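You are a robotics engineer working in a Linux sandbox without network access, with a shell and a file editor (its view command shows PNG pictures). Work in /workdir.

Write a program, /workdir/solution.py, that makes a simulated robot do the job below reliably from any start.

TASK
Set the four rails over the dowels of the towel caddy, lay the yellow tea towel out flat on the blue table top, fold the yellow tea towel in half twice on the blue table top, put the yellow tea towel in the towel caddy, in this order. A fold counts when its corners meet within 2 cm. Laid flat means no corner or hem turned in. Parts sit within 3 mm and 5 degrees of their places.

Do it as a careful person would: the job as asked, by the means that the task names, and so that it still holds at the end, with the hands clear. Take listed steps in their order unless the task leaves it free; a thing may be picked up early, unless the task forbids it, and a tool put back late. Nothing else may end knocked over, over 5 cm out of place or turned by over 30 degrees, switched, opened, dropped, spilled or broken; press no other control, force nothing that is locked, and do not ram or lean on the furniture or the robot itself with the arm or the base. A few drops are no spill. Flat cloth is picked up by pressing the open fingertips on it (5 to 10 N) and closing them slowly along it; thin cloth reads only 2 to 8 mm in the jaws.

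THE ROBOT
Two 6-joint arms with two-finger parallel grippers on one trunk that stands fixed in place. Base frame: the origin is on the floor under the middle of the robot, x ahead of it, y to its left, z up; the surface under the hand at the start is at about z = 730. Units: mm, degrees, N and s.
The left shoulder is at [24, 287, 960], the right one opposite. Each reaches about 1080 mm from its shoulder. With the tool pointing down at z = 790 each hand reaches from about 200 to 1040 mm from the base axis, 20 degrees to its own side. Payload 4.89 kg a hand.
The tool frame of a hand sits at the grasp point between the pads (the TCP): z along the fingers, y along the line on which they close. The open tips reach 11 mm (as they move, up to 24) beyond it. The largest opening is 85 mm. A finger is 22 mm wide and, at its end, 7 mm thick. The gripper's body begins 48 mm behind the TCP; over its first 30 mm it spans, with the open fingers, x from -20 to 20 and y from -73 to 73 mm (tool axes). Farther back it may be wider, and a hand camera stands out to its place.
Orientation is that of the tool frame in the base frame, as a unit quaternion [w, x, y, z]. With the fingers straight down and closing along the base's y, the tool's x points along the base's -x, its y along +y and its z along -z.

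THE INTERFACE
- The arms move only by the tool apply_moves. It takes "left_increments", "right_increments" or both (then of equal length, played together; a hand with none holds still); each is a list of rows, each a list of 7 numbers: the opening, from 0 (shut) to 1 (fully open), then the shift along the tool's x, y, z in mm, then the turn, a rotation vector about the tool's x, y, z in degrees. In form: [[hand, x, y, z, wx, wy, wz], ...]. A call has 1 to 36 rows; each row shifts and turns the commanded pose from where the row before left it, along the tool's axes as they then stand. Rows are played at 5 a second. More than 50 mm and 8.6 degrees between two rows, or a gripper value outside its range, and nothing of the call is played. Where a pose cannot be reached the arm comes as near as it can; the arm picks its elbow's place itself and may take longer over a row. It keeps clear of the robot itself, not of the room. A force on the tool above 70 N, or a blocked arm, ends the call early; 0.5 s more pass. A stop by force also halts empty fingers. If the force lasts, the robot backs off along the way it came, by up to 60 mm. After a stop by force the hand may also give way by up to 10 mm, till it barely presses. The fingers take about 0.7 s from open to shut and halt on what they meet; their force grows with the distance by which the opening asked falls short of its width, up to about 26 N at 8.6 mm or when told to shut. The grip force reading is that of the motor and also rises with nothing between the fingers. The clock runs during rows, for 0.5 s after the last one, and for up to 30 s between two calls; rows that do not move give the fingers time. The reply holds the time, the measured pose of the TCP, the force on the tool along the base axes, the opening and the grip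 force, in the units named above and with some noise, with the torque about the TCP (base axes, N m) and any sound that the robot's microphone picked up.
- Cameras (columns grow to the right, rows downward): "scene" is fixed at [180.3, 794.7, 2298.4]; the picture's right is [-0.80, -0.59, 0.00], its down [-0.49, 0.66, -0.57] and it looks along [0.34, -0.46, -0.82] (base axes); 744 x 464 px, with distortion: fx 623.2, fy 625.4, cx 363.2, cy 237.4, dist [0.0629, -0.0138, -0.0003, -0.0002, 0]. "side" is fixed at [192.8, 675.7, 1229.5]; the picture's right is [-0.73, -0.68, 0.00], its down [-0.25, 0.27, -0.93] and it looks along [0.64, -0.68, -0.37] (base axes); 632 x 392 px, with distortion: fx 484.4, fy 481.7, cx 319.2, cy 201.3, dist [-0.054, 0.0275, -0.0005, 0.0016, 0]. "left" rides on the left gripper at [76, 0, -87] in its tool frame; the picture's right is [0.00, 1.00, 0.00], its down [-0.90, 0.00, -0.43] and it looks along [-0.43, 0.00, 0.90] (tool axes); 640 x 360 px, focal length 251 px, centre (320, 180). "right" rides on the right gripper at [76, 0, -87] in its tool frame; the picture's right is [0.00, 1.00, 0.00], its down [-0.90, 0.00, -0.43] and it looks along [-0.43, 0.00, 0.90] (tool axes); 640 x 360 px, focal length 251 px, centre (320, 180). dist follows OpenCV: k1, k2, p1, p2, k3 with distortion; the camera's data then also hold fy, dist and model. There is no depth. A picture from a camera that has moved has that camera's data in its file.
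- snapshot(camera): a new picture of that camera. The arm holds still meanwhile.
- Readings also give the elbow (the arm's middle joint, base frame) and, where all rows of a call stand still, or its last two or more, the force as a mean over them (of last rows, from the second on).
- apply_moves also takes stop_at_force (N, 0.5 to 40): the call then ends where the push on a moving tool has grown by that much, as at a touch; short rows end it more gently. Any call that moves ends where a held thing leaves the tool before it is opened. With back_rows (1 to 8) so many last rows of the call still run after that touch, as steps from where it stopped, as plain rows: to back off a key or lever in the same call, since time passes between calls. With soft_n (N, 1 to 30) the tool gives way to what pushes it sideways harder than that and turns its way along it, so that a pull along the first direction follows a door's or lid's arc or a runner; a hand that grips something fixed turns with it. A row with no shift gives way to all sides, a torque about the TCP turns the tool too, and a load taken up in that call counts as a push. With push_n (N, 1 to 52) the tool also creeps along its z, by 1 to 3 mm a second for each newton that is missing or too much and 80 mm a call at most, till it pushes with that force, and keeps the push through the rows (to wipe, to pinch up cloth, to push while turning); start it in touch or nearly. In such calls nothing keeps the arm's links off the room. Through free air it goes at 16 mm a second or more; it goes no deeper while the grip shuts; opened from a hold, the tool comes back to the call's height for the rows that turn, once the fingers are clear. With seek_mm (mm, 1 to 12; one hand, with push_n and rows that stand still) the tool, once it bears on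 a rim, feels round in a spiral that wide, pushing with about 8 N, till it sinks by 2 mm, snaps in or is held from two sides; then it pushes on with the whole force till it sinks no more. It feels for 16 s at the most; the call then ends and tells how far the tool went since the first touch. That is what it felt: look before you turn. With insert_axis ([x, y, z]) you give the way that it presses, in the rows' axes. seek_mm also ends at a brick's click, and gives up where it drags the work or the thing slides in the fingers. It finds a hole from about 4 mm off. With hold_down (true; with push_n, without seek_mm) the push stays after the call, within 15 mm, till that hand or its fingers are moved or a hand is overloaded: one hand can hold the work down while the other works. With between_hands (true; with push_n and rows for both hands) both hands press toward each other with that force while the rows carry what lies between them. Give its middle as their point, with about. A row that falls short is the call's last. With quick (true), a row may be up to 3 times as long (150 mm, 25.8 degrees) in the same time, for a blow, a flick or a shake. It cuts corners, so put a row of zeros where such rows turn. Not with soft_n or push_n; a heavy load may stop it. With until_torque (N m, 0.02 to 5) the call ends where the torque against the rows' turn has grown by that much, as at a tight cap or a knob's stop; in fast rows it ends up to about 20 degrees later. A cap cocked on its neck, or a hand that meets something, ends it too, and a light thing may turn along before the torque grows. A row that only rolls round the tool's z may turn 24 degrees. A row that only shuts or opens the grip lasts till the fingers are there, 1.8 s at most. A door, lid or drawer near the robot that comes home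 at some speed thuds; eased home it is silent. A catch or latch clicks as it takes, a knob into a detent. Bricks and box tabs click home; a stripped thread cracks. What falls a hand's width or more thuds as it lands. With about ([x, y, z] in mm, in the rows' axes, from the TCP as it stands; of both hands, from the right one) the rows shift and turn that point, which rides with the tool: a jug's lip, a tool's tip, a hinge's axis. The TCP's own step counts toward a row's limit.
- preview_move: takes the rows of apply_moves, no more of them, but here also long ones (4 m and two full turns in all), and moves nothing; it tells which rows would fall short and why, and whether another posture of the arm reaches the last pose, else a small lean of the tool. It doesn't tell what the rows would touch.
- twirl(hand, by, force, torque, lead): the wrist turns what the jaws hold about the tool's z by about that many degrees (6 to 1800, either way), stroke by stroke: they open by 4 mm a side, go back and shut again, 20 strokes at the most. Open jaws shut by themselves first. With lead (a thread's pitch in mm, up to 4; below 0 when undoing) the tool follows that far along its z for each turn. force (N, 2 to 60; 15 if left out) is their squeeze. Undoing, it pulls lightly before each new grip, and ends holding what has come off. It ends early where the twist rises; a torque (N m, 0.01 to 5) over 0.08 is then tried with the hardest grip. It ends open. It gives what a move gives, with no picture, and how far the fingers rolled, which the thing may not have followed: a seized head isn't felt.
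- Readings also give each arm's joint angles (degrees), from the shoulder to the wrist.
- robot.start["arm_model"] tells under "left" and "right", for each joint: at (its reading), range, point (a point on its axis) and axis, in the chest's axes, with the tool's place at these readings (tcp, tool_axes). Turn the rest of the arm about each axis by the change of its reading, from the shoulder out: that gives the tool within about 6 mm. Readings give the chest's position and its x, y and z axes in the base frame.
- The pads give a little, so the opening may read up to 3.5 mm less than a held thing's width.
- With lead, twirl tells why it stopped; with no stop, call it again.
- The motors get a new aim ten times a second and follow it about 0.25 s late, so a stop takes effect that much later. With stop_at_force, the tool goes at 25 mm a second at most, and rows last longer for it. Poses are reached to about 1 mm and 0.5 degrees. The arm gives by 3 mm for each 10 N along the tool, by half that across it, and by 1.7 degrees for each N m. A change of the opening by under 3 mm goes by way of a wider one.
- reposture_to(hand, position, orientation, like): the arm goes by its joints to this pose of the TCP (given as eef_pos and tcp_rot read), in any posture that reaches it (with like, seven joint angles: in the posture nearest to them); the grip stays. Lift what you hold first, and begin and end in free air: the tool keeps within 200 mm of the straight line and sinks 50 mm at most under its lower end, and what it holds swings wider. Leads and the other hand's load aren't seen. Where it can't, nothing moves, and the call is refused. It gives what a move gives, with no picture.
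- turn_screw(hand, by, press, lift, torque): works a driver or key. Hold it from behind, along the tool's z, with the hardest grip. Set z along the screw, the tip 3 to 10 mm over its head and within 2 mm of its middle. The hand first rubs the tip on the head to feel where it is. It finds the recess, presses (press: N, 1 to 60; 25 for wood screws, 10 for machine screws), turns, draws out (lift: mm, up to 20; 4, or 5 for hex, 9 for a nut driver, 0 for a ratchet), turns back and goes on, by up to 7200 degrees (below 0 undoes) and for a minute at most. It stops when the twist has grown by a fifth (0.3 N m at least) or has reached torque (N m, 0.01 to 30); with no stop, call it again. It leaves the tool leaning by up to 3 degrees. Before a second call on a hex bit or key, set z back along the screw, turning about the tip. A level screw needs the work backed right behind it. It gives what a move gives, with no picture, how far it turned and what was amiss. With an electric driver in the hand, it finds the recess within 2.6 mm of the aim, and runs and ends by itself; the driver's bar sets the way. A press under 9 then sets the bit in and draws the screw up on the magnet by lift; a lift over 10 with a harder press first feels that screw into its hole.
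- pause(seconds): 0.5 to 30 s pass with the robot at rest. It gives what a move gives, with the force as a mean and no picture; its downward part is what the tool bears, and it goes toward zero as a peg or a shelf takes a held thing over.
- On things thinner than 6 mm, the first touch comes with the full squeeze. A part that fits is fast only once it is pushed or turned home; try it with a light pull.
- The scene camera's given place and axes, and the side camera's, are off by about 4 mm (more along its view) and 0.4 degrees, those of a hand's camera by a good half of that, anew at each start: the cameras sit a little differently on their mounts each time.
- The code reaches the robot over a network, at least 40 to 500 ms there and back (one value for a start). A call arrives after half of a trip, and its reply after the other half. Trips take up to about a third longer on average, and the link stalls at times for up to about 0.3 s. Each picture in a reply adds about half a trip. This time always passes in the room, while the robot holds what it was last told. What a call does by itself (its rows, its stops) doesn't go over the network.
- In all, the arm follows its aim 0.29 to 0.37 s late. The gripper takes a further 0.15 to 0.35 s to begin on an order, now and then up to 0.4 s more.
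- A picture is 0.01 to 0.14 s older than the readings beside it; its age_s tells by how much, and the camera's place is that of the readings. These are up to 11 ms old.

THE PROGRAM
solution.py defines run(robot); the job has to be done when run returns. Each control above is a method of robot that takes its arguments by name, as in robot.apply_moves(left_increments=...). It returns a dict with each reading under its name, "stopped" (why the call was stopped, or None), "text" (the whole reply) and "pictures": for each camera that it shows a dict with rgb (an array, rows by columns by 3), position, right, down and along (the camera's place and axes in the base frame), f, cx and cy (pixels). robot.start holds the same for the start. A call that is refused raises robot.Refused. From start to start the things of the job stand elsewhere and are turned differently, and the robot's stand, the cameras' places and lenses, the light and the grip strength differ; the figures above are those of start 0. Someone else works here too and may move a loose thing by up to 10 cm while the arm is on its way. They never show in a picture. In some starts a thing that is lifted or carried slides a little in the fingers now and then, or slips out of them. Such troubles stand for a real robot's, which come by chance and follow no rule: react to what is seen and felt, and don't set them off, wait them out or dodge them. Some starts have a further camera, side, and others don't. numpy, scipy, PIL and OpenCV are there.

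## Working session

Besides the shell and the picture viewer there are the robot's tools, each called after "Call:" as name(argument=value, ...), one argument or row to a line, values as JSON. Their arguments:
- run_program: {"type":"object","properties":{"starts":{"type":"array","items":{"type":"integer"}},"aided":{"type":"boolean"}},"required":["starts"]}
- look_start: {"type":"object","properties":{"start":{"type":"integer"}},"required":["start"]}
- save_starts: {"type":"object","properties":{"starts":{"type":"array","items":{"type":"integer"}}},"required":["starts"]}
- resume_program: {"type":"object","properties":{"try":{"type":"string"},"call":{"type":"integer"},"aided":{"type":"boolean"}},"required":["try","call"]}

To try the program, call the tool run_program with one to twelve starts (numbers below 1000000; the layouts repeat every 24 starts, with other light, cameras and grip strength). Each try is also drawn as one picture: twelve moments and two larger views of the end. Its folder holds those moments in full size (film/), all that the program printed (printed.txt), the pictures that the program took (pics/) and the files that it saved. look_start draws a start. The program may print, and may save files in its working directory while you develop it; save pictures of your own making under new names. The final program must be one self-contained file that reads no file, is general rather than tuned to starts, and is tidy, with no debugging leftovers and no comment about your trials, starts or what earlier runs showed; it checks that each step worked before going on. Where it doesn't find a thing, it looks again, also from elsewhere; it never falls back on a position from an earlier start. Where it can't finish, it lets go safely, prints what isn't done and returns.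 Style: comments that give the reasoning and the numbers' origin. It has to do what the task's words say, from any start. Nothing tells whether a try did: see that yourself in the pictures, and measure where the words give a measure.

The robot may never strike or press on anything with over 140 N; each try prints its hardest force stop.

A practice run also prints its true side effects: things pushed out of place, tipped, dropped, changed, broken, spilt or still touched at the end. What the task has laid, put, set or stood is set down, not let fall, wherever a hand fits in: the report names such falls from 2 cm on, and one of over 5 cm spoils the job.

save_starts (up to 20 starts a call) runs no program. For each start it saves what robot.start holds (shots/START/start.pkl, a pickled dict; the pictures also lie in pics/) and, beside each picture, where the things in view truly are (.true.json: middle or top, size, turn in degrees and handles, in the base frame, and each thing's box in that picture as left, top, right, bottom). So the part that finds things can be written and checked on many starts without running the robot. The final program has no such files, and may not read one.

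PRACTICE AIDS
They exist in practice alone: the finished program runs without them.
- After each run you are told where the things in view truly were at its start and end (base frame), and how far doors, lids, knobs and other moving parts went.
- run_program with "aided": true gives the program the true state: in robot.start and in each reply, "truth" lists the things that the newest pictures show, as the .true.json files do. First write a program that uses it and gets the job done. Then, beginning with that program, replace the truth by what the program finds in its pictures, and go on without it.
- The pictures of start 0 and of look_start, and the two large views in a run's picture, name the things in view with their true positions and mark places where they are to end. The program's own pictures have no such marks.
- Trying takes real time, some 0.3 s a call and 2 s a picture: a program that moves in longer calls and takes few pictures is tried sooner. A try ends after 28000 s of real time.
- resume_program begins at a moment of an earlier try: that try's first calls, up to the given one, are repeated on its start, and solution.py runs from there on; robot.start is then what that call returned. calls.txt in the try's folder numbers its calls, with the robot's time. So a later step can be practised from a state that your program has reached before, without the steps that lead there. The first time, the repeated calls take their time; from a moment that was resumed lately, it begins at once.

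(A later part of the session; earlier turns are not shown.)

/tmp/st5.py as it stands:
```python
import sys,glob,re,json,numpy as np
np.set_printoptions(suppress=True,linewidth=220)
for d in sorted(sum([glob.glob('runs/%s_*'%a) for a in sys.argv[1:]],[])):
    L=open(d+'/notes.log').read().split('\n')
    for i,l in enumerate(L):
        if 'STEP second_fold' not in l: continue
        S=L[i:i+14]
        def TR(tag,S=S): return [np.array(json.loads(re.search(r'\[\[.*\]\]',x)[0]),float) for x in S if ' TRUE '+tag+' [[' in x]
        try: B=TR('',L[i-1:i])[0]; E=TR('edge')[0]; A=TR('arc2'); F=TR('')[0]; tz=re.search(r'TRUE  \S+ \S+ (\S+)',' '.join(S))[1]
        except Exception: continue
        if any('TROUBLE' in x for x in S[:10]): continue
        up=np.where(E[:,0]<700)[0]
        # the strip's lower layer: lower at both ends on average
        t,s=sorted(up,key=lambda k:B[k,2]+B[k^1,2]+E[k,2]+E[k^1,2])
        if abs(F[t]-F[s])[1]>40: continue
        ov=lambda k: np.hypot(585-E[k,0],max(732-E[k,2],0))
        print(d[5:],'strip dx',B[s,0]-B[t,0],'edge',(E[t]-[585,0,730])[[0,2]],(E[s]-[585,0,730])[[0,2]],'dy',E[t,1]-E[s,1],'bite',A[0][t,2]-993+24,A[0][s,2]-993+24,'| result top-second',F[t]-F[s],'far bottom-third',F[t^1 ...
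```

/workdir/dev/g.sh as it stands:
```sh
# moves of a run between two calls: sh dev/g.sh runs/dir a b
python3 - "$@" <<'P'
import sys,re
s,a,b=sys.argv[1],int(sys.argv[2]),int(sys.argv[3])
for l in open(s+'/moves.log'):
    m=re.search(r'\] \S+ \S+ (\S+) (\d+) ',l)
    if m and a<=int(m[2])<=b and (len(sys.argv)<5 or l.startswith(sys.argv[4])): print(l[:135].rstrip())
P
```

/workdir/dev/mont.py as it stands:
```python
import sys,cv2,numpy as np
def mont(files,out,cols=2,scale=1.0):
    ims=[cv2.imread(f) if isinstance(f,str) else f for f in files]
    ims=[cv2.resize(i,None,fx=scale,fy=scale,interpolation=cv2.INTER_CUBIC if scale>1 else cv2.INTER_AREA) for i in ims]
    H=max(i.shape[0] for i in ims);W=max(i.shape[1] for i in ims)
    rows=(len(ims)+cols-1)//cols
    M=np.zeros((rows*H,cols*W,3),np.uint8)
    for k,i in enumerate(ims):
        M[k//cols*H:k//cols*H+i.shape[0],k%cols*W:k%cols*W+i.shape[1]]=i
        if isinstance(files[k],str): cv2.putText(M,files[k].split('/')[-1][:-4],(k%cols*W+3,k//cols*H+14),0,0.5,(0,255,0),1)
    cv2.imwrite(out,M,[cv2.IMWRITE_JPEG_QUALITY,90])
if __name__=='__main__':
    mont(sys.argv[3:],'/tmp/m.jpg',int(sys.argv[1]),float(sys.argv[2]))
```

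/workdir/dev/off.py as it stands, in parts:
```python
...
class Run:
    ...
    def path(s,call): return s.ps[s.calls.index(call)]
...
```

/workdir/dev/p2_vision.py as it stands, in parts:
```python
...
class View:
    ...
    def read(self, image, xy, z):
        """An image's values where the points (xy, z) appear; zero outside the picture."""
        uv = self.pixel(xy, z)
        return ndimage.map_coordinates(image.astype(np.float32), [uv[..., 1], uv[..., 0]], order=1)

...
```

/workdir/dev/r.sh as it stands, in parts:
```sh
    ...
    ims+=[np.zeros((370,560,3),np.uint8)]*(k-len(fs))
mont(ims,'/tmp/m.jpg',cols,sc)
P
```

```bash
cd /workdir; cut -c1-200 runs/058_start82/notes.log | sed -n '1,40p'; tail -16 runs/058_start82/notes.log | cut -c1-200; python3 /tmp/ff.py 058; python3 /tmp/st5.py 058; python3 /tmp/st2.py 058; python3 /tmp/stage.py 058
```

```text
[4] fit [784. -28.   0.] [783.03 -26.49  -0.03] [103 137 103 137] 1.0
[16] CAL left [785.11 -25.65  -0.04] [-1.78 -0.7  -5.43 -0.21  0.   -0.09] [431 672 285 565] 1.0
[20] fit [788. -28.   0.] [783.49 -26.87  -0.  ] [103 133   0 132] 1.0
[32] CAL right [785.16 -25.82  -0.04] [ 1.14  1.47  2.32  0.04 -0.04  0.03] [501 747 412 741] 1.0
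[34] fit [788. -28.   0.] [784.81 -25.84  -0.03] [103 131   0 130] 1.0
[34] standing 4 views 1
[43] slide 0.3
[46] side 0 tilt 30 off [-0.   1.2] contact [-0.3 -0.4 -0.1]
[51]   seat [-1.6 -0.1] -0.9
[53] byrails [785.4036826  -25.47990327  -0.49376886]
[53] fit [785.4 -25.5  -0.5] [784.29 -26.14  -0.18] [  1 131   0 128] 1.0
[53] standing 3 views 1
[67] byrails [784.94173741 -25.49134087  -0.48168559]
[67] fit [784.9 -25.5  -0.5] [784.94 -26.07  -0.18] [  0 131   0 131] 1.0
[67] standing 3 views 1
[76] slide -0.0
[82] side 2 tilt 0 off [0.  0.8] contact [0.  0.8 0. ]
[87]   seat [-0.  -0.3] 0.1
[89] byrails [785.24903843 -26.28074578  -0.28815915]
[89] fit [785.2 -26.3  -0.3] [785.25 -26.37  -0.18] [  0 132   0 131] 1.0
[89] standing 2 views 1
[99] slide -3.8
[105] side 1 tilt 0 off [0. 0.] contact [0.1 0.2 0. ]
[110]   seat [-0.  -0.9] 0.4
[112] byrails [785.16199938 -25.61947708  -0.24604899]
[112] fit [785.2 -25.6  -0.2] [785.16 -25.95  -0.15] [  0  27   0 131] 1.0
[112] standing 1 views 1
[120] slide -1.0
[126] side 3 tilt 0 off [0.5 0. ] contact [ 0.6 -0.1 19.9]
[127]   seek [ 0.6  1.4 17.8]
[129] slide -18.2
[135] side 3 tilt 0 off [1.2 0. ] contact [ 0.9 -0.4 -0.6]
[140]   seat [0.2 0.3] -0.2
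[140] RAILS 266.0
[142] byrails [782.15778315 -41.42623883  -0.48114305]
[146] top 585 84 748
[148] SEEN box [847. 403.] 77.0 [229. 221.] area 0.22 slack 50.3 bl 44.5 xmin 735 hem [166, 151, 157, 202] 20
[148] TRUE  [[930,455,731],[913,323,734],[864,378,782],[854,518,731]] 0.22 807.0 [99, 133, 88, 149]
[153] pinch left [786. 349.] -49 1.0
[161] tip [702. 287. 823.] miss 0.4 length 504
[308] ends {'left': 328, 'right': 139}
[308] TRUE edge [[565,143,737],[576,149,733],[567,151,726],[563,144,739]] 0.26 753.0 [3, 13, 12, 15]
[312] overhang 4 6 [3.0, 4.7] [array([0.2, 0.2, 0.1]), array([ 1.3, -0.5,  7.6])]
[316] TRUE down [[865,-131,773],[864,-125,763],[864,-122,768],[865,-135,766]] 0.24 776.0 [8, 12, 6, 13]
[322] SEEN box [777. -44.] 180.0 [249. 188.] area 0.24 slack 32.9 bl 29.7 xmin 653 hem [154, 177, 248, 218] 2
[322] TRUE  [[896,-133,746],[880,-124,752],[883,-122,754],[885,-138,750]] 0.27 764.0 [13, 19, 4, 17]
[322] STOWED -11.8
[324] CLOSE right
[324] TRUE close [[896,-133,746],[880,-124,752],[883,-122,754],[885,-138,750]] 0.27 764.0 [13, 19, 4, 17]
[326] byrails [782.2830123  -41.55413927  -0.47603744]
[328]   seat [-1.4 -0.2] -0.6
[330]   seat [-0.  -0.9] 0.6
[332]   seat [-0.1  0. ] 0.3
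[334]   seat [ 6.6 13.5] -1.2
[336]   seat [ 6.2 12.8] -1.1
[336] GAVE UP the rail is not seen in its place
058_start63 L: pinch err -0.5 inset 17.0 far-near [ 0.  1. -3.] | R: err 2.5 inset 18.5 far-near [-3. -8. -2.] top 739 ang -0.6
058_start66 L: pinch err -2.5 inset 14.0 far-near [ 0. 12. -6.] | R: err -2.0 inset 16.0 far-near [ 1.  1. -2.] top 739 ang 0.2
058_start79 L: pinch err 0.0 inset 16.5 far-near [ 0.  3. -2.] | R: err -0.5 inset 13.5 far-near [ 4.  0. -1.] top 740 ang -0.4
058_start80 L: pinch err -0.5 inset 15.5 far-near [ 2. 11. -2.] | R: err -0.5 inset 15.0 far-near [ 6.  2. -1.] top 743 ang 1.7
058_start82 L: pinch err 1.0 inset 16.5 far-near [ 2. 12. -3.] | R: err 0.5 inset 13.0 far-near [-5.  2. -3.] top 751 ang 0.9
058_start83 L: pinch err -1.0 inset 17.5 far-near [ 2.  2. -1.] | R: err 1.5 inset 15.0 far-near [ 2. -2. -5.] top 739 ang -0.4
058_start85 L: pinch err 1.5 inset 18.5 far-near [ 1. -3. -3.] | R: err 0.5 inset 15.0 far-near [  3. -14.  -4.] top 744 ang -0.8
058_start86 L: pinch err -0.5 inset 15.5 far-near [-1.  5. -2.] | R: err -0.5 inset 16.0 far-near [ 0. -3. -2.] top 738 ang 0.1
058_start91 L: pinch err -2.0 inset 16.5 far-near [3. 7. 1.] | R: err 0.0 inset 13.5 far-near [ 5.  3. -1.] top 744 ang 0.7
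058_start92 L: pinch err 1.0 inset 15.5 far-near [ 0.  2. -3.] | R: err 0.0 inset 14.0 far-near [-2. -4. -2.] top 743 ang -0.5
058_start94 L: pinch err -1.5 inset 19.0 far-near [ 1.  2. -2.] | R: err -0.5 inset 15.0 far-near [ 2. -3. -2.] top 738 ang 0.4
[ -0.5  16.5   1.    3.   -2.    0.   15.    2.   -2.   -2.  740.    0.1]
[1.2 1.4 1.2 4.8 1.6 1.1 1.5 3.3 4.8 1.2 3.7 0.7]
058_start63 strip dx 7.0 edge [-23. -17.] [-18.  -9.] dy 2.0 bite 20.0 14.0 | result top-second [1. 4. 1.] far bottom-third 2.0 topz 747.0
058_start66 strip dx -1.0 edge [-21. -11.] [-23.  -7.] dy -1.0 bite 19.0 20.0 | result top-second [-2. -2.  3.] far bottom-third 9.0 topz 746.0
058_start79 strip dx -1.0 edge [-18. -17.] [-20. -15.] dy -4.0 bite 19.0 24.0 | result top-second [-7. -1.  0.] far bottom-third 3.0 topz 746.0
058_start80 strip dx -3.0 edge [-22.  -5.] [-25.  -4.] dy -5.0 bite 19.0 22.0 | result top-second [-3. -1.  1.] far bottom-third 7.0 topz 755.0
058_start82 strip dx -1.0 edge [-20. -18.] [-25. -13.] dy 4.0 bite 27.0 29.0 | result top-second [-4.  5.  4.] far bottom-third 9.0 topz 762.0
058_start83 strip dx 2.0 edge [-17. -18.] [-24.  -7.] dy -2.0 bite 16.0 20.0 | result top-second [-6.  0.  2.] far bottom-third 1.0 topz 747.0
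058_start85 strip dx 13.0 edge [-22. -13.] [-13.   3.] dy -3.0 bite 22.0 12.0 | result top-second [2. 0. 6.] far bottom-third -3.0 topz 746.0
058_start86 strip dx 2.0 edge [-15. -16.] [-19. -10.] dy -1.0 bite 20.0 19.0 | result top-second [-2.  0.  2.] far bottom-third 5.0 topz 748.0
058_start91 strip dx -2.0 edge [-19. -13.] [-23.  -9.] dy -6.0 bite 16.0 23.0 | result top-second [-2. -4. 10.] far bottom-third 6.0 topz 755.0
058_start92 strip dx 4.0 edge [-21. -21.] [-20. -17.] dy 1.0 bite 22.0 20.0 | result top-second [-1.  2.  2.] far bottom-third 2.0 topz 747.0
058_start94 strip dx 4.0 edge [-23. -10.] [-22.  -4.] dy -2.0 bite 21.0 18.0 | result top-second [-2.  2.  2.] far bottom-third 2.0 topz 746.0
058_start63 over [30. 21.] tip-low [1. 0.] rim-up 3.0 res [-6.5  2. ] lowmoved [2. 0.] up-tip [-5.5  2. ] far 1052.0
058_start66 over [25. 25.] tip-low [ 6.  -0.5] rim-up 0.5 res [6.5 5.5] lowmoved [35.5 -3. ] up-tip [36.  3.] far 1053.5
058_start79 over [26. 26.] tip-low [ 0.  -1.5] rim-up 2.0 res [-4.   0.5] lowmoved [-0.5  0.5] up-tip [-4.5  2.5] far 1051.5
058_start80 over [26. 23.] tip-low [ 6. -1.] rim-up 2.5 res [17.  0.] lowmoved [23.5  1.5] up-tip [34.5  2.5] far 1052.5
058_start82 over [29. 28.] tip-low [ 6. -3.] rim-up 3.0 res [ 8.5 -3.5] lowmoved [20.5 -1. ] up-tip [23.  -1.5] far 1047.5
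058_start83 over [26. 26.] tip-low [0. 0.] rim-up 5.0 res [-5.5 -2. ] lowmoved [-1.5  0. ] up-tip [-7. -2.] far 1052.5
058_start85 over [27. 13.] tip-low [ 2. -2.] rim-up 1.5 res [-5.5  3. ] lowmoved [ 3.5 -1. ] up-tip [-4.  4.] far 1057.0
058_start86 over [22. 23.] tip-low [1.5 0.5] rim-up 1.5 res [-5.5  3.5] lowmoved [ 3. -1.] up-tip [-4.  2.] far 1053.5
058_start91 over [25. 24.] tip-low [ 5.5 -4. ] rim-up 4.0 res [ 5.  -6.5] lowmoved [0.5 0.5] up-tip [ 0. -2.] far 1055.5
058_start92 over [31. 28.] tip-low [0. 1.] rim-up 1.5 res [4.5 4. ] lowmoved [32.  1.] up-tip [36.5  4. ] far 1048.0
058_start94 over [26. 23.] tip-low [ 1.  -2.5] rim-up 1.0 res [0.  3.5] lowmoved [36. -4.] up-tip [35.  2.] far 1056.0
[  25.2    2.6   -1.2    2.3    1.3    0.9   14.    -0.6   12.7    1.5 1052.7]
[ 2.5  2.5  1.5  1.3  7.3  3.5 14.8  1.6 18.9  2.2  2.9]
[ 0.32  0.77 -0.25 -0.07  1.   -0.22  0.6   0.17  0.75 -0.06 -0.29]
058_start63
    seen [-3 -8] [0 1] | seen [-7  2] [1 1] | edge [-5  2] [2 0] | 
     seen  mx 10  [-6  4  4] [-7  0  4] [-1  0  2] [ 1  0 -2] | 
     close mx 10  [-6  4  4] [-7  0  4] [-1  0  2] [ 1  0 -2] | 
     seen  mx 12  [ 8 -4  4] [8 0 2] [2 0 2] [-2  0 -2] | 
     edge  mx 16  [ 6 -4  9] [ 6 -1  7] [0 0 6] [ 0  0 -6] | 
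     down  mx  8  [ 2 -4 -4] [ 2 -2 -6] [ 0  0 -2] [0 0 2] | 
     seen  mx  6  [ 0 -4 -4] [-3 -2 -2] [-1  0 -1] [1 0 1] | 
     close mx  6  [ 0 -4 -4] [-3 -2 -2] [-1  0 -1] [1 0 1]
058_start66
    seen [-1 -1] [  0 -12] | seen [-1  1] [-13  -1] | edge [-2  1] [-13   0] | 
     seen  mx 13  [8 6 2] [6 4 5] [ 4  0 -1] [-4  0  1] | 
     close mx 13  [8 6 2] [6 4 5] [ 4  0 -1] [-4  0  1] | 
     seen  mx 13  [-6 -7  2] [-4 -5  5] [-5  0 -1] [5 0 1] | 
     edge  mx 14  [-8 -7  6] [-6 -5  8] [-4  0 -4] [4 0 4] | 
     down  mx 15  [ 2 -6 12] [ 2 -4 10] [0 0 2] [ 0  0 -2] | 
     seen  mx 18  [14 -8 -4] [14 -6 -6] [2 0 2] [-2  0 -2] | 
     close mx 18  [14 -8 -4] [14 -6 -6] [2 0 2] [-2  0 -2]
058_start79
    seen [4 0] [0 3] | seen [ 1 -4] [4 0] | edge [ 2 -4] [3 0] | 
     seen  mx 11  [-8  0  6] [0 1 6] [-2  0  1] [ 2  0 -1] | 
     close mx 11  [-8  0  6] [0 1 6] [-2  0  1] [ 2  0 -1] | 
     seen  mx 12  [ 8 -1  6] [ 0 -1  6] [2 0 1] [-2  0 -1] | 
     edge  mx 17  [ 8  0 10] [ 0 -2 10] [1 0 4] [-1  0 -4] | 
     down  mx  8  [ 2 -2 -6] [ 0 -2  1] [ 0  0 -1] [0 0 1] | 
     seen  mx 12  [-4 -4 -6] [ 0 -5 -6] [ 0 -1 -4] [0 1 4] | 
     close mx 12  [-4 -4 -6] [ 0 -5 -6] [ 0 -1 -4] [0 1 4]
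058_start80
    seen [-6 -2] [ -2 -11] | seen [-3  6] [-11   1] | edge [-3  5] [-11   1] | 
     seen  mx 22  [18  0  2] [16  0  4] [ 4 -2 -2] [-4  2  2] | 
     close mx 22  [18  0  2] [16  0  4] [ 4 -2 -2] [-4  2  2] | 
     seen  mx 22  [-18  -2   2] [-14   2   4] [-4  2 -1] [ 4 -2  1] | 
     edge  mx 21  [-17  -2  -2] [-14   1   0] [-4  1 -1] [ 4 -1  1] | 
     down  mx 22  [ 0 -1 20] [ 2  2 18] [0 1 2] [ 0 -1 -2] | 
     seen  mx 26  [ 22  -2 -10] [ 22  -2 -12] [0 2 2] [ 0 -2 -2] | 
     close mx 26  [ 22  -2 -10] [ 22  -2 -12] [0 2 2] [ 0 -2 -2]
058_start82
    seen [ 5 -2] [ -2 -12] | seen [-1 -4] [-12   2] | edge [-5 -4] [-11   2] | 
     seen  mx 31  [10 -6 26] [ 6 -1 30] [ 4 -1 -2] [-4  1  2] | 
     close mx 31  [10 -6 26] [ 6 -1 30] [ 4 -1 -2] [-4  1  2] | 
     seen  mx 24  [-8  0 20] [-6 -2 22] [-4  1 -2] [ 4 -1  2] | 
     edge  mx 15  [-6 -7  8] [-8 -6 10] [-4  1 -4] [ 4 -1  4] | 
     down  mx 13  [ 1 -8  8] [  1 -12   0] [0 2 2] [ 0 -2 -2] | 
     seen  mx 19  [ 14 -10  -7] [  4 -15  -3] [2 1 1] [-2 -1 -1] | 
     close mx 19  [ 14 -10  -7] [  4 -15  -3] [2 1 1] [-2 -1 -1]
058_start83
    seen [-2  2] [-2 -2] | seen [2 2] [-2  3] | edge [-7  2] [-1  2] | 
     seen  mx 11  [-2 -2  4] [-8 -2  6] [ 0 -1  0] [0 1 0] | 
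     close mx 11  [-2 -2  4] [-8 -2  6] [ 0 -1  0] [0 1 0] | 
     seen  mx 12  [4 1 4] [10  2  6] [0 1 0] [ 0 -1  0] | 
     edge  mx 20  [ 2  0 10] [ 6  1 18] [ 0  1 -1] [ 0 -1  1] | 
     down  mx  7  [ 2  0 -2] [ 2  2 -6] [0 0 0] [0 0 0] | 
     seen  mx  8  [-4 -1 -4] [-6  1 -4] [0 0 0] [0 0 0] | 
     close mx  8  [-4 -1 -4] [-6  1 -4] [0 0 0] [0 0 0]
058_start85
    seen [  3 -14] [ 1 -3] | seen [-13  -3] [-2 -2] | edge [-9 -3] [-2 -1] | 
     seen  mx 15  [-4  3 12] [-6  3  6] [2 0 2] [-2  0 -2] | 
     close mx 15  [-4  3 12] [-6  3  6] [2 0 2] [-2  0 -2] | 
     seen  mx 14  [ 6 -4 12] [ 8 -4  6] [-2  0  1] [ 2  0 -1] | 
     edge  mx 17  [ 2 -4 16] [ 6 -4 12] [-2  0  0] [2 0 0] | 
     down  mx  6  [ 2 -4  0] [ 1 -4 -2] [0 0 2] [ 0  0 -2] | 
     seen  mx 13  [  2  -2 -10] [-1 -2 -6] [ 1  0 -2] [-1  0  2] | 
     close mx 13  [  2  -2 -10] [-1 -2 -6] [ 1  0 -2] [-1  0  2]
058_start86
    seen [0 3] [ 1 -5] | seen [2 0] [-5 -1] | edge [-4  1] [-5 -2] | 
     seen  mx 13  [-4  4  6] [-6  4  8] [ 2  0 -1] [-2  0  1] | 
     close mx 13  [-4  4  6] [-6  4  8] [ 2  0 -1] [-2  0  1] | 
     seen  mx 13  [ 4 -4  5] [ 8 -4  7] [-2  0 -1] [2 0 1] | 
     edge  mx 19  [ 2 -3 12] [ 6 -3 14] [-2  0 -3] [2 0 3] | 
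     down  mx  7  [ 1 -4 -2] [ 2 -4 -3] [0 0 2] [ 0  0 -2] | 
     seen  mx 10  [ 0 -4 -4] [ 0 -4 -6] [1 0 2] [-1  0 -2] | 
     close mx 10  [ 0 -4 -4] [ 0 -4 -6] [1 0 2] [-1  0 -2]
058_start91
    seen [-5 -3] [-3 -7] | seen [-2  6] [-6  2] | edge [-4  6] [-7  3] | 
     seen  mx 16  [ 6 -4  1] [ 4 -8 11] [3 0 0] [-3  0  0] | 
     close mx 16  [ 6 -4  1] [ 4 -8 11] [3 0 0] [-3  0  0] | 
     seen  mx 14  [-4  4  1] [-2  8 10] [-4  1  0] [ 4 -1  0] | 
     edge  mx 18  [-6  4  3] [-2  8 14] [-4  1 -3] [ 4 -1  3] | 
     down  mx 13  [1 5 8] [2 9 6] [-1  1  2] [ 1 -1 -2] | 
     seen  mx 13  [10  2 -4] [10  6 -4] [0 2 2] [ 0 -2 -2] | 
     close mx 13  [10  2 -4] [10  6 -4] [0 2 2] [ 0 -2 -2]
058_start92
    seen [-2 -4] [0 2] | seen [-4  1] [2 0] | edge [-1  1] [2 0] | 
     seen  mx  8  [4 5 4] [5 3 2] [-1  0  1] [ 1  0 -1] | 
     close mx  8  [4 5 4] [5 3 2] [-1  0  1] [ 1  0 -1] | 
     seen  mx  8  [-2 -6  4] [-4 -4  2] [1 0 1] [-1  0 -1] | 
     edge  mx 17  [-4 -6  9] [-6 -4  7] [-2  0  6] [ 2  0 -6] | 
     down  mx 10  [ 2 -6  6] [ 2 -4  6] [ 0  0 -2] [0 0 2] | 
     seen  mx 19  [ 10 -10  -7] [ 8 -8 -5] [-2 -4 -4] [2 4 4] | 
     close mx 19  [ 10 -10  -7] [ 8 -8 -5] [-2 -4 -4] [2 4 4]
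058_start94
    seen [ 2 -3] [1 2] | seen [-4 -2] [ 2 -1] | edge [-1 -2] [ 2 -1] | 
     seen  mx  7  [-1  4  4] [1 2 2] [-1  0  0] [1 0 0] | 
     close mx  7  [-1  4  4] [1 2 2] [-1  0  0] [1 0 0] | 
     seen  mx  8  [ 3 -4  4] [ 0 -2  2] [1 0 0] [-1  0  0] | 
     edge  mx 15  [ 0 -4 10] [-2 -2  6] [-1  0  4] [ 1  0 -4] | 
     down  mx  5  [ 2 -4  2] [ 1 -2  4] [0 0 0] [0 0 0] | 
     seen  mx  9  [ 3 -6 -4] [ 4 -2 -2] [ 1  0 -1] [-1  0  1] | 
     close mx  9  [ 3 -6 -4] [ 4 -2 -2] [ 1  0 -1] [-1  0  1]
```

```bash
cd /workdir; sh dev/g.sh runs/058_start81 127 176 right; sh dev/g.sh runs/058_start82 112 141 right; cat > /tmp/v.py <<'E'
exec(open('dev/off.py').read())
ims=[]
r=Run('runs/058_start81'); print([c for c in r.calls if 126<c<265])
for c in [c for c in r.calls if 140<c<177][:8]+[226,235,244,262]:
    im=cv2.imread(r.path(c)); cv2.putText(im,str(c),(5,25),0,0.8,(0,0,255),2); ims.append(im)
mont(ims,'/tmp/m.jpg',3,1.0)
E
python3 /tmp/v.py
```

```text
right 0.7 [785.9 -80.5 953. ] [785.9, -81.1, 953.6] [0.2, -0.6, -0.3] 85.2 0.1 253.5 128
right 0.5 [ 733.5 -453.9  953. ] [731.9, -453.8, 954.2] [0.3, 0.4, -0.1] 85.2 0.1 256.5 130
right 0.4 [ 719.9 -452.3  802. ] [721.0, -451.5, 802.8] [0.4, 0.2, 0.3] 28.3 0.0 258.5 132
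right 0.3 [ 719.9 -452.3  802. ] [720.3, -452.6, 801.8] [0.2, -0.3, 0.0] 28.3 0.0 259.5 133
right 0.0 [ 719.9 -452.3  766. ] [720.7, -453.9, 765.4] [-0.7, 0.3, -1.0] 28.3 0.1 261.9 135
right 0.1 [ 719.9 -452.3  766. ] [720.7, -453.9, 765.4] [-0.3, 0.7, 0.2] 15.8 29.5 263.4 136
right 19.9 [ 681.  -124.9  825.4] [772.7, -196.3, 823.7] [-0.8, -1.4, -0.5] 0.0 21.9 267.2 137 stopped in row 16 (right hand): the held
right 0.5 [ 772.7 -196.3  823.7] [772.9, -197.0, 823.9] [0.3, -0.2, -0.1] 24.8 0.0 268.6 138
right 0.5 [ 772.7 -196.3  890. ] [773.7, -197.3, 889.7] [0.2, 0.3, 0.6] 24.8 0.2 269.7 139
right 0.6 [ 762.1 -124.9 1143. ] [761.5, -124.5, 1142.2] [0.2, -0.1, -0.4] 84.8 0.0 274.4 142
right 0.6 [785.5 -80.2 953. ] [786.1, -81.6, 952.8] [-0.6, 0.2, 0.9] 84.8 0.0 276.9 144
right 0.2 [ 762.5 -295.5  953. ] [762.8, -295.4, 955.3] [-0.6, 0.3, 0.4] 84.8 0.0 279.4 146
right 0.5 [ 736.6 -540.1  953. ] [734.5, -539.6, 951.8] [-0.3, 0.3, -0.2] 84.8 0.1 282.2 148
right 0.3 [ 723.4 -540.2  802. ] [723.2, -538.3, 802.6] [-0.4, -0.4, 0.8] 28.1 0.0 284.1 150
right 0.4 [ 723.4 -540.2  802. ] [723.0, -541.7, 801.7] [-0.1, -0.7, 0.9] 28.1 0.0 285.1 151
right 0.3 [ 723.4 -540.2  802. ] [723.3, -540.5, 802.1] [0.6, 0.2, -0.2] 28.1 0.0 286.0 152
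right 0.0 [ 723.4 -540.2  766. ] [723.7, -540.5, 766.2] [-0.2, -0.2, -0.3] 28.1 0.1 288.5 154
right 0.0 [ 723.4 -540.2  766. ] [723.7, -540.5, 766.1] [0.7, 0.5, -0.3] 15.9 30.1 289.8 155
right 0.1 [ 681.  -124.9  826.1] [680.9, -125.3, 826.0] [-0.6, -0.5, -1.4] 15.9 29.6 295.8 156
right 0.9 [ 636.  -124.5  798.1] [639.9, -124.1, 804.7] [5.9, 1.5, 10.6] 15.9 30.2 297.8 158
right 1.1 [ 636.  -124.5  798.1] [637.3, -124.1, 803.0] [9.2, 0.5, 20.4] 15.9 30.0 298.7 159
right 0.6 [ 636.  -124.5  798.1] [634.9, -124.4, 797.9] [5.9, 0.7, 20.8] 15.9 29.7 299.6 160
right 0.5 [ 636.  -124.5  798.1] [634.9, -124.5, 797.5] [1.6, 0.4, 20.1] 15.9 29.7 300.6 161
right 0.2 [ 636.  -124.5  798.1] [635.3, -124.7, 797.4] [0.8, 0.8, 18.1] 15.9 29.3 301.5 162
right 0.5 [ 636.  -124.5  775.1] [634.9, -125.4, 787.3] [2.1, 0.0, -1.9] 15.9 29.5 303.1 163 stopped in row 5 (right hand): the force o
right 0.7 [ 635.  -133.   784.6] [633.6, -133.3, 776.0] [-0.9, -0.3, 0.0] 27.5 0.1 323.9 166
right 0.8 [ 635. -133.  852.] [634.5, -134.4, 844.3] [-0.7, -0.4, 0.2] 27.5 0.1 325.1 167
right 0.7 [ 660.  -121.9  973. ] [660.3, -124.4, 963.9] [-0.2, -0.5, 1.3] 85.5 0.0 326.6 168
right 0.4 [ 714.9 -132.8 1043. ] [715.5, -133.2, 1042.9] [-0.4, 0.7, 0.7] 85.5 0.0 328.4 170
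right 0.2 [ 762.1 -124.9 1143. ] [761.5, -123.7, 1142.4] [-0.2, -0.1, -0.2] 85.5 0.1 333.7 174
right 0.1 [ 630.8 -124.   953. ] [630.2, -125.6, 953.5] [-0.2, 0.2, 0.3] 85.5 0.2 337.5 176
right 0.0 [ 784.4 -442.3  953. ] [781.5, -441.8, 952.8] [0.8, -0.3, 0.1] 85.1 0.1 208.7 113
right 0.3 [ 774.3 -433.4  802. ] [774.7, -433.2, 801.1] [-0.3, 0.5, 1.4] 27.7 0.0 211.3 115
right 0.0 [ 774.3 -433.4  766. ] [773.3, -434.3, 766.2] [0.5, 0.6, 0.1] 27.7 0.1 214.2 117
right 0.0 [ 774.3 -433.4  766. ] [773.3, -434.4, 766.3] [0.6, 0.1, -0.2] 16.1 38.1 215.9 118
right 0.5 [785.1 -96.8 826.3] [785.0, -97.8, 826.6] [0.4, 0.1, -1.2] 16.1 38.1 220.7 119
right 0.2 [ 784.6 -141.8  798.3] [783.8, -141.3, 798.3] [-0.3, 2.1, -0.9] 16.1 38.0 223.2 121
right 0.2 [ 784.6 -141.8  798.3] [784.0, -141.7, 798.3] [-1.3, 2.7, 2.7] 16.1 37.3 224.4 122
right 0.4 [ 784.6 -141.8  798.3] [785.0, -142.6, 798.2] [-0.5, 2.8, 3.2] 16.1 37.9 225.5 123
right 0.4 [ 784.6 -141.8  798.3] [785.3, -142.1, 798.1] [-0.1, 1.2, 1.4] 16.1 37.5 226.7 124
right 0.4 [ 784.6 -141.8  798.3] [785.1, -142.1, 798.1] [0.5, -0.6, 0.2] 16.1 37.8 227.9 125
right 0.4 [ 784.6 -141.8  775.3] [785.2, -141.9, 798.2] [0.5, 0.3, 0.3] 16.1 37.6 229.2 126 stopped in row 2 (right hand): the force on
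right 0.4 [785.1 -96.8 798.3] [784.4, -97.2, 796.3] [0.7, -2.8, 5.8] 16.1 37.6 248.8 128
right 0.6 [ 783.9 -141.8  816.5] [783.3, -142.0, 812.5] [-0.2, -0.7, -0.6] 16.1 37.8 251.3 130
right 0.4 [ 783.9 -141.8  816.5] [783.3, -142.0, 817.6] [0.3, 0.1, -0.2] 16.1 37.7 252.5 131
right 0.2 [ 783.9 -141.8  816.5] [783.7, -141.0, 816.0] [-0.4, 0.3, -0.7] 16.1 37.7 253.6 132
right 0.2 [ 783.9 -141.8  816.5] [783.7, -141.1, 816.2] [-0.5, -0.1, -1.3] 16.1 37.4 254.8 133
right 0.4 [ 783.9 -141.8  816.5] [784.6, -141.6, 816.7] [0.7, 0.7, -0.2] 16.1 37.8 255.9 134
right 0.4 [ 783.9 -141.8  793.5] [784.8, -142.2, 795.9] [0.7, -1.3, 0.4] 16.1 37.1 258.4 135 stopped in row 6 (right hand): the force o
right 0.1 [ 784.9 -142.2  798.9] [785.1, -142.0, 789.9] [-0.2, 0.4, 0.2] 28.0 0.0 262.1 137
right 0.0 [ 785.1 -142.   852. ] [785.1, -142.2, 850.2] [-0.4, -0.3, 0.1] 28.0 0.0 263.6 138
right 0.3 [ 796.  -117.2  973. ] [797.3, -116.4, 972.6] [-0.4, 0.2, -0.3] 85.6 0.0 266.0 139
right 0.5 [ 761.3  -25.8 1143. ] [759.8, -24.4, 1140.8] [0.5, -0.5, -0.2] 85.6 0.1 268.7 141
[127, 129, 131, 134, 143, 145, 147, 149, 153, 157, 169, 171, 175, 177, 179, 181, 185, 187, 189, 191, 195, 197, 199, 201, 205, 207, 209, 211, 215, 224, 226, 228, 231, 235, 244, 262, 264]
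```

View /tmp/m.jpg

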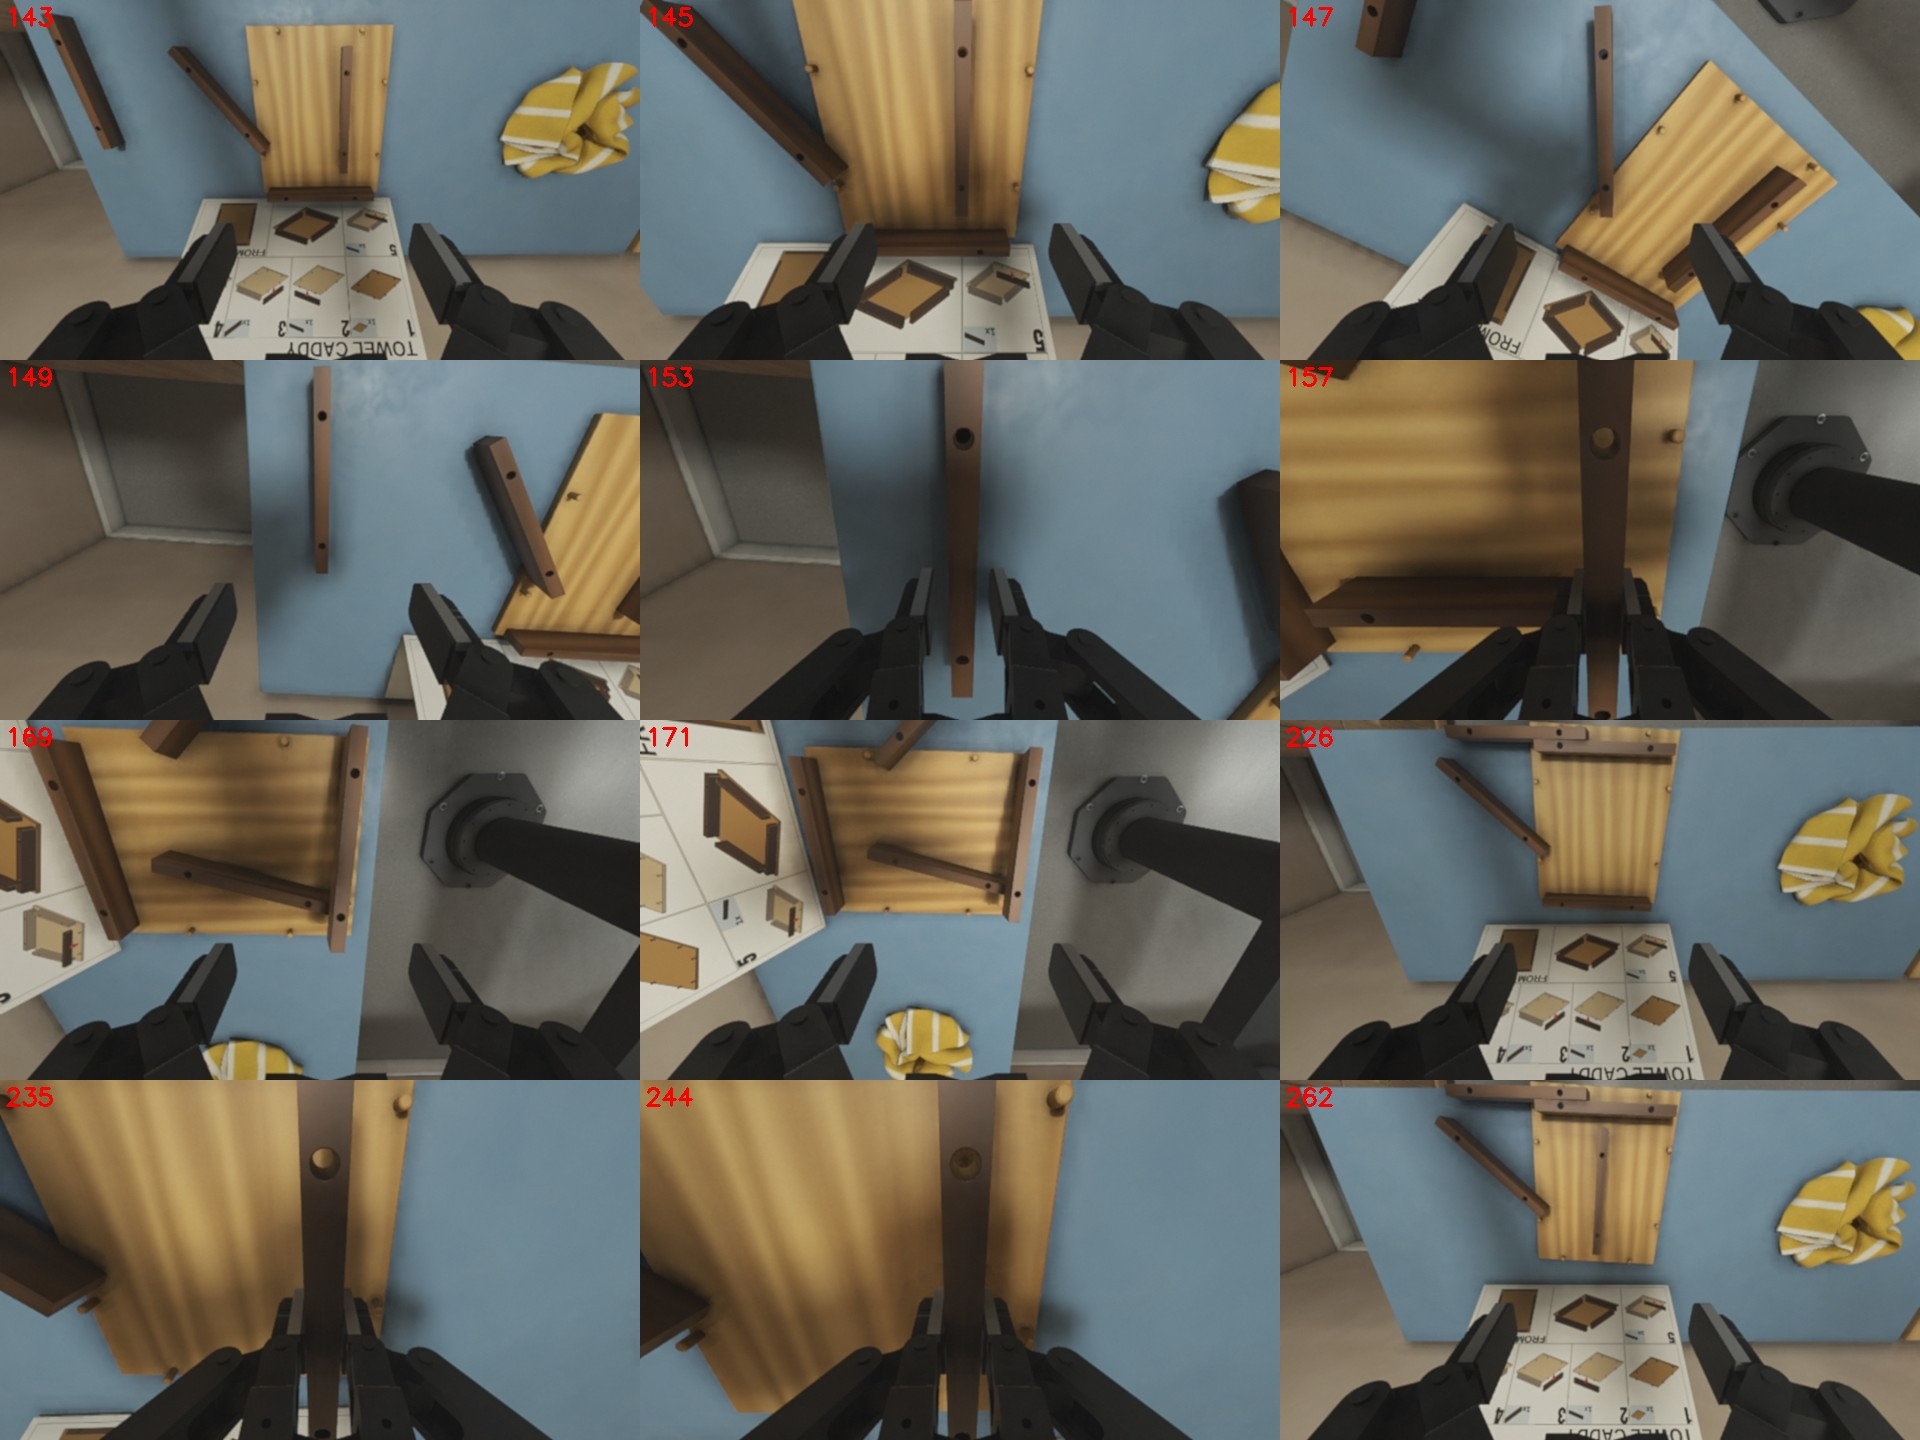

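```bash
cd /workdir; cat dev/p2_vision.py
```

```text
# ---------------------------------------------------------------- seeing

TABLE = 730.0                          # height of the table top, as the task gives it
# Sizes of the things, in mm. The dowels stand 140 apart, half a rail's thickness inside each edge.
BOARD = np.array([316.0, 248.0])
BOARD_TOP = TABLE + 12
DOWEL_LENGTH = 14.0
RAIL_LENGTH, RAIL_THICK, RAIL_HEIGHT = 220.0, 16.0, 40.0
HOLE_PITCH = 140.0
TOWEL = np.array([496.0, 356.0])


def rotation2(degrees):
    return turn(UP, degrees)[:2, :2]


def across(v):
    return np.array([-v[1], v[0]])


class View:
    """One picture of a hand camera, with its geometry and its colours."""

    def __init__(self, picture, mount=np.zeros(6), table_colour=None, opening=FULL_OPENING):
        self.picture = picture
        self.rgb = np.asarray(picture["rgb"]).astype(np.float32)
        self.f, self.centre = picture["f"], np.array([picture["cx"], picture["cy"]]) - 0.5
        self.remount(mount)
        # The own fingers reach up to row 215; wide open, they leave a window between them.
        self.clear = np.zeros(self.rgb.shape[:2], np.float32)
        self.clear[1:200, 1:-1] = 1
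        if opening > 80:
            self.clear[200:330, 245:395] = 1
        # Colours are log ratios to the table's blue, which cancels each camera's cast and gain.
        soft = cv2.GaussianBlur(self.rgb, (0, 0), 0.8) + 4
        self.table_colour = self.bluest(soft) if table_colour is None else table_colour
        red, self.light, blue = np.moveaxis(np.log(soft / self.table_colour), 2, 0)
        self.redness, self.yellowness = red - self.light, self.light - blue

    def remount(self, mount):
        """Apply a correction (shift in mm, turn in degrees, camera axes) to the camera's given place."""
        axes = np.array([self.picture[k] for k in ("right", "down", "along")], float).T
        self.position = np.array(self.picture["position"], float) + axes @ mount[:3]
        self.axes = axes @ Rotation.from_rotvec(mount[3:], degrees=True).as_matrix()

    def bluest(self, soft):
        colours = soft[:200].reshape(-1, 3)
        warmth = np.log(colours[:, 0] / colours[:, 2])
        return np.median(colours[warmth < np.percentile(warmth, 12) + 0.1], axis=0)

    def pixel(self, xy, z):
        xy = np.asarray(xy, float)
        points = np.concatenate([xy, np.broadcast_to(z, xy.shape[:-1])[..., None]], axis=-1)
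        d = (points - self.position) @ self.axes
        return self.centre + self.f * d[..., :2] / np.maximum(d[..., 2:], 1e-3)

    def ray(self, uv):
        uv = (np.asarray(uv, float) - self.centre) / self.f
        return np.concatenate([uv, np.ones(uv.shape[:-1] + (1,))], axis=-1) @ self.axes.T

    def ground(self, uv, z):
        d = self.ray(uv)
        return self.position[:2] + d[..., :2] * (z - self.position[2]) / np.minimum(d[..., 2:], -1e-3)

    def read(self, image, xy, z):
        """An image's values where the points (xy, z) appear; zero outside the picture."""
        uv = self.pixel(xy, z)
        return ndimage.map_coordinates(image.astype(np.float32), [uv[..., 1], uv[..., 0]], order=1)

    def sees(self, xy, z):
        return self.read(self.clear, xy, z) > 0.99

    def hide_rail(self, middle, yaw, top, margin=0.0):
        """Take what a rail covers, and a margin round its foot, out of the usable part of the picture."""
        signs = np.array([[1, 1], [1, -1], [-1, -1], [-1, 1]])
        head, foot = (middle + signs * (np.array([RAIL_LENGTH, RAIL_THICK]) / 2 + m) @ rotation2(-yaw) for m in (0, margin))
        outline = np.vstack([self.pixel(head, top), self.pixel(foot, top - RAIL_HEIGHT)])
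        cv2.fillConvexPoly(self.clear, cv2.convexHull(np.clip(outline, -9999, 9999).round().astype(np.int32)), 0.0)

    # Against the table the board measures redness 0.4 and yellowness 0.55, a rail 0.45 and 0.35,
    # the towel 0.4 and 0.85. Glare and shade move these by some 0.15.
    def warm(self):
        return np.clip((self.redness + self.yellowness - 0.35) / 0.4, 0, 1)

    def paleness(self):
        return self.yellowness + 0.2 * self.light

    def brown(self, board):
        """How much each pixel looks like a rail, which is at least 0.24 less pale than the `board`."""
        return np.clip((self.redness - 0.15) / 0.17, 0, 1) * np.clip((board - self.paleness() - 0.07) / 0.14, 0, 1)


def grid(low, high, cell):
    """World xy of the cells of a plan view; rows run along x and columns along y."""
    return np.stack(np.meshgrid(*(np.arange(a, b, cell) for a, b in zip(low, high)), indexing="ij"), axis=-1)


def spot_patch(view, image, size, z, low=(560, -800), high=(960, 600), cell=4.0):
    """(x, y, yaw) and contrast of the rectangle of this size that stands out most from its rim."""
    reach = cell * np.ceil((np.linalg.norm(size) / 2 + 16) / cell)
    plan = grid(np.array(low) - reach, np.array(high) + reach, cell)
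    seen = view.sees(plan, z).astype(np.float32)
    values = view.read(image, plan, z) * seen
    allowed = ((plan >= low) & (plan <= high)).all(-1)
    cells = grid([-reach] * 2, [reach + 1] * 2, cell)

    def mean(part, least_seen):
        total, share = (cv2.filter2D(a, -1, part / part.sum()) for a in (values, seen))
        return total / np.maximum(share, least_seen)

    best, highest = np.zeros(3), -np.inf
    for yaw in np.arange(-90, 90, cell * 0.75):
        local = cells @ rotation2(yaw)
        outside = (np.abs(local) - np.array(size) / 2).max(-1)
        rim = (outside > 0) & (outside < 16)
        # Each half of the rim counts by itself, or the border of a large patch would pass too.
        rims = np.maximum(mean(rim & (local[..., 1] > 0), 0.4), mean(rim & (local[..., 1] < 0), 0.4))
        score = np.where(allowed, mean(outside < 0, 0.75) - rims, -np.inf)
        if score.max() > highest:
            best, highest = np.r_[plan.reshape(-1, 2)[score.argmax()], yaw], score.max()
    return best, highest


def board_edges(view, pose, search):
    """Pixels on the outline of the board's top within `search` mm of `pose`, and each one's side."""
    pixels, sides = [], []
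    steps = np.arange(-search - 3, search + 3.1, 0.25)
    for side in range(4):
        out = direction(pose[2] + 90 * side)
        half, span = BOARD[side % 2] / 2, BOARD[1 - side % 2] / 2
        along = np.arange(4 - span, span - 3, 2.0)
        along = along[np.abs(np.abs(along) - HOLE_PITCH / 2) > 9]
        lines = pose[:2] + along[:, None, None] * across(out) + (half + steps)[:, None] * out
        # Red falls off from the bright top both to the table and to the board's own side face.
        red = view.read(view.rgb[..., 0], lines, BOARD_TOP)
        pixel_mm = np.linalg.norm(at(pose[:2] + half * out, BOARD_TOP) - view.position) / view.f
        fall = -ndimage.gaussian_filter1d(red, 2.5 * pixel_mm, axis=1, order=1)
        wood = view.read(view.warm(), lines - 2 * pixel_mm * out, BOARD_TOP)
        for line, drop, on_board, seen in zip(lines, fall, wood, view.sees(lines, BOARD_TOP)):
            k = 12 + np.argmax(drop[12:-12])
            peak = np.clip(drop[k - 12:k + 13] - drop[k] / 2, 0, None)
            if seen[k - 12:k + 13].all() and seen[len(seen) // 2] and on_board[k - 12] > 0.5 and drop[k] * pixel_mm > 1.5:
                pixels.append(view.pixel(peak @ line[k - 12:k + 13] / peak.sum(), BOARD_TOP))
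                sides.append(side)
    return np.reshape(pixels, (-1, 2)), np.array(sides, int)


def edge_misfit(view, pose, pixels, sides):
    """How far outside the board's outline at `pose` the edge pixels lie, in pixels."""
    points = view.ground(pixels, BOARD_TOP)
    out = direction(pose[2] + 90 * sides).T
    distance = np.hypot(np.linalg.norm(points - view.position[:2], axis=1), view.position[2] - BOARD_TOP)
    return (((points - pose[:2]) * out).sum(1) - BOARD[sides % 2] / 2) * view.f / distance


def fit_board(views, pose, mount, free_mount=False, searches=(14, 5, 3)):
    """Fit the board's pose, and if asked the camera's mount, to its outline in these views.

    Also returns how many edge points agree with the result on each side, and their share of all.
    """
    x = np.r_[pose, mount, -0.2]
    prior = np.r_[pose, np.zeros(6), -0.2]
    # The task puts a hand camera's error at some 2.5 mm and 0.25 degrees; the last unknown is
    # the fraction of a pixel by which blur moves every edge.
    slack = np.r_[3, 3, 1, np.full(3, 2.5), np.full(3, 0.25), 0.2]
    free = np.r_[np.ones(3), np.full(7, free_mount)].astype(bool)
    for search in searches:
        edges = [board_edges(v, x[:3], search) for v in views]

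        def misfit(values):
            x[free] = values
            for v in views:
                v.remount(x[3:9])
            errors = [edge_misfit(v, x[:3], *e) - x[9] for v, e in zip(views, edges)]
            return np.concatenate([0.3 * (x - prior) / slack * free] + errors)

        fit = optimize.least_squares(misfit, x[free], loss="soft_l1" if search > 5 else "cauchy", f_scale=0.3)
        good = np.abs(misfit(fit.x)[len(x):]) < 0.7
    sides = np.concatenate([e[1] for e in edges])
    return x[:3], x[3:9], np.bincount(sides[good], minlength=4), good.sum() / max(len(good), 1)


def find_holes(view, z, low, high):
    """Middles and contrasts of the dark round spots, of a rail hole's size, on the plane at height z."""
    plan = grid(low, high, 1.0)
    light = view.read(np.log(view.rgb[..., 0] + 6), plan, z)
    xx, yy, xy = (9 * ndimage.gaussian_filter(light, 3.0, order=o) for o in ((2, 0), (0, 2), (1, 1)))
    # The smaller curvature is large in a pit only, not in the dark gap between two rails.
    pit = (xx + yy) / 2 - np.hypot((xx - yy) / 2, xy)
    pit *= ndimage.binary_erosion(view.sees(plan, z), iterations=5)
    holes = []
    for i, j in np.argwhere((pit == ndimage.maximum_filter(pit, 9)) & (pit > 0.04)):
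        near = np.s_[i - 4:i + 5, j - 4:j + 5]
        weight = np.clip(pit[near] - pit[i, j] / 2, 0, None)
        holes.append((np.tensordot(weight, plan[near], 2) / weight.sum(), pit[i, j]))
    return holes


Rail = collections.namedtuple("Rail", "middle yaw top")


def find_rails(view, z, low, high):
    """The upright rails whose tops are at z: two holes at the right pitch, joined by dark wood."""
    holes = find_holes(view, z, low, high)
    pairs = []
    for (i, (a, first)), (j, (b, second)) in itertools.combinations(enumerate(holes), 2):
        error = abs(np.linalg.norm(b - a) - HOLE_PITCH)
        if error > 4:
            continue
        along = unit(b - a)
        top = (a + b) / 2 + grid([-56, -4], [57, 5], 4.0) @ np.array([along, across(along)])
        rims = np.array([p + 7.5 * s * along for p in (a, b) for s in (-1, 1)])
        reddish = np.mean(view.read(view.redness, top, z) > 0.22)
        dark = np.median(view.read(view.light, top, z)) < 0 and np.median(view.read(view.yellowness, top, z)) < 0.55
        even = np.std(view.read(view.light, top, z))
        if reddish > 0.9 and dark and view.read(view.redness, rims, z).min() > 0.18:
            pairs.append((min(first, second) * (1 - error / 8) / (1 + 5 * even), i, j, (a + b) / 2, heading(along)))
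    rails, used = [], set()
    for score, i, j, middle, yaw in sorted(pairs, key=lambda pair: -pair[0]):
        if score > 0.045 and not {i, j} & used:
            used |= {i, j}
            rails.append(Rail(middle, wrap(yaw, 180), z))
    return rails


def held_hole(view, expected, along, z):
    """Middle of a held rail's hole near `expected`, by its rim: what shows through it may be dark or light."""
    centres = expected + grid([-16, -2], [16.1, 2.1], 0.25) @ np.array([along, across(along)])
    spokes = direction(np.arange(0, 360, 15)).T
    inner, outer = (np.stack([view.read(image, centres[:, :, None] + radius * spokes, z)
                              for image in (view.light, view.light + view.redness)]) for radius in (3.9, 5.1))
    # The share of the rim that shows a step in brightness: over 0.75 at a hole, under 0.45 on plain wood.
    score = np.minimum(np.abs(outer - inner).max(0) / 0.15, 1).mean(-1)
    return centres[score > 0.93 * score.max()].mean(0) if score.max() > 0.58 else None


def held_top(view, middle, along, z):
    """Height of a held rail's top, expected near z, from how wide it looks below the camera."""
    steps = np.arange(5, 11.5, 0.1)
    spine = middle + np.r_[-84:-77, -62:-36][:, None, None] * along
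    half = []
    for side in (-1, 1):
        lines = spine + side * steps[:, None] * across(along)
        colours = np.stack([view.read(np.log(view.rgb[..., k] + 8), lines, z) for k in range(3)], axis=-1)
        change = np.linalg.norm(ndimage.gaussian_filter1d(colours, 3, axis=1, order=1), axis=-1)
        half.append(steps[change.argmax(1)])
    return view.position[2] - (view.position[2] - z) * RAIL_THICK / np.median(half[0] + half[1])
```

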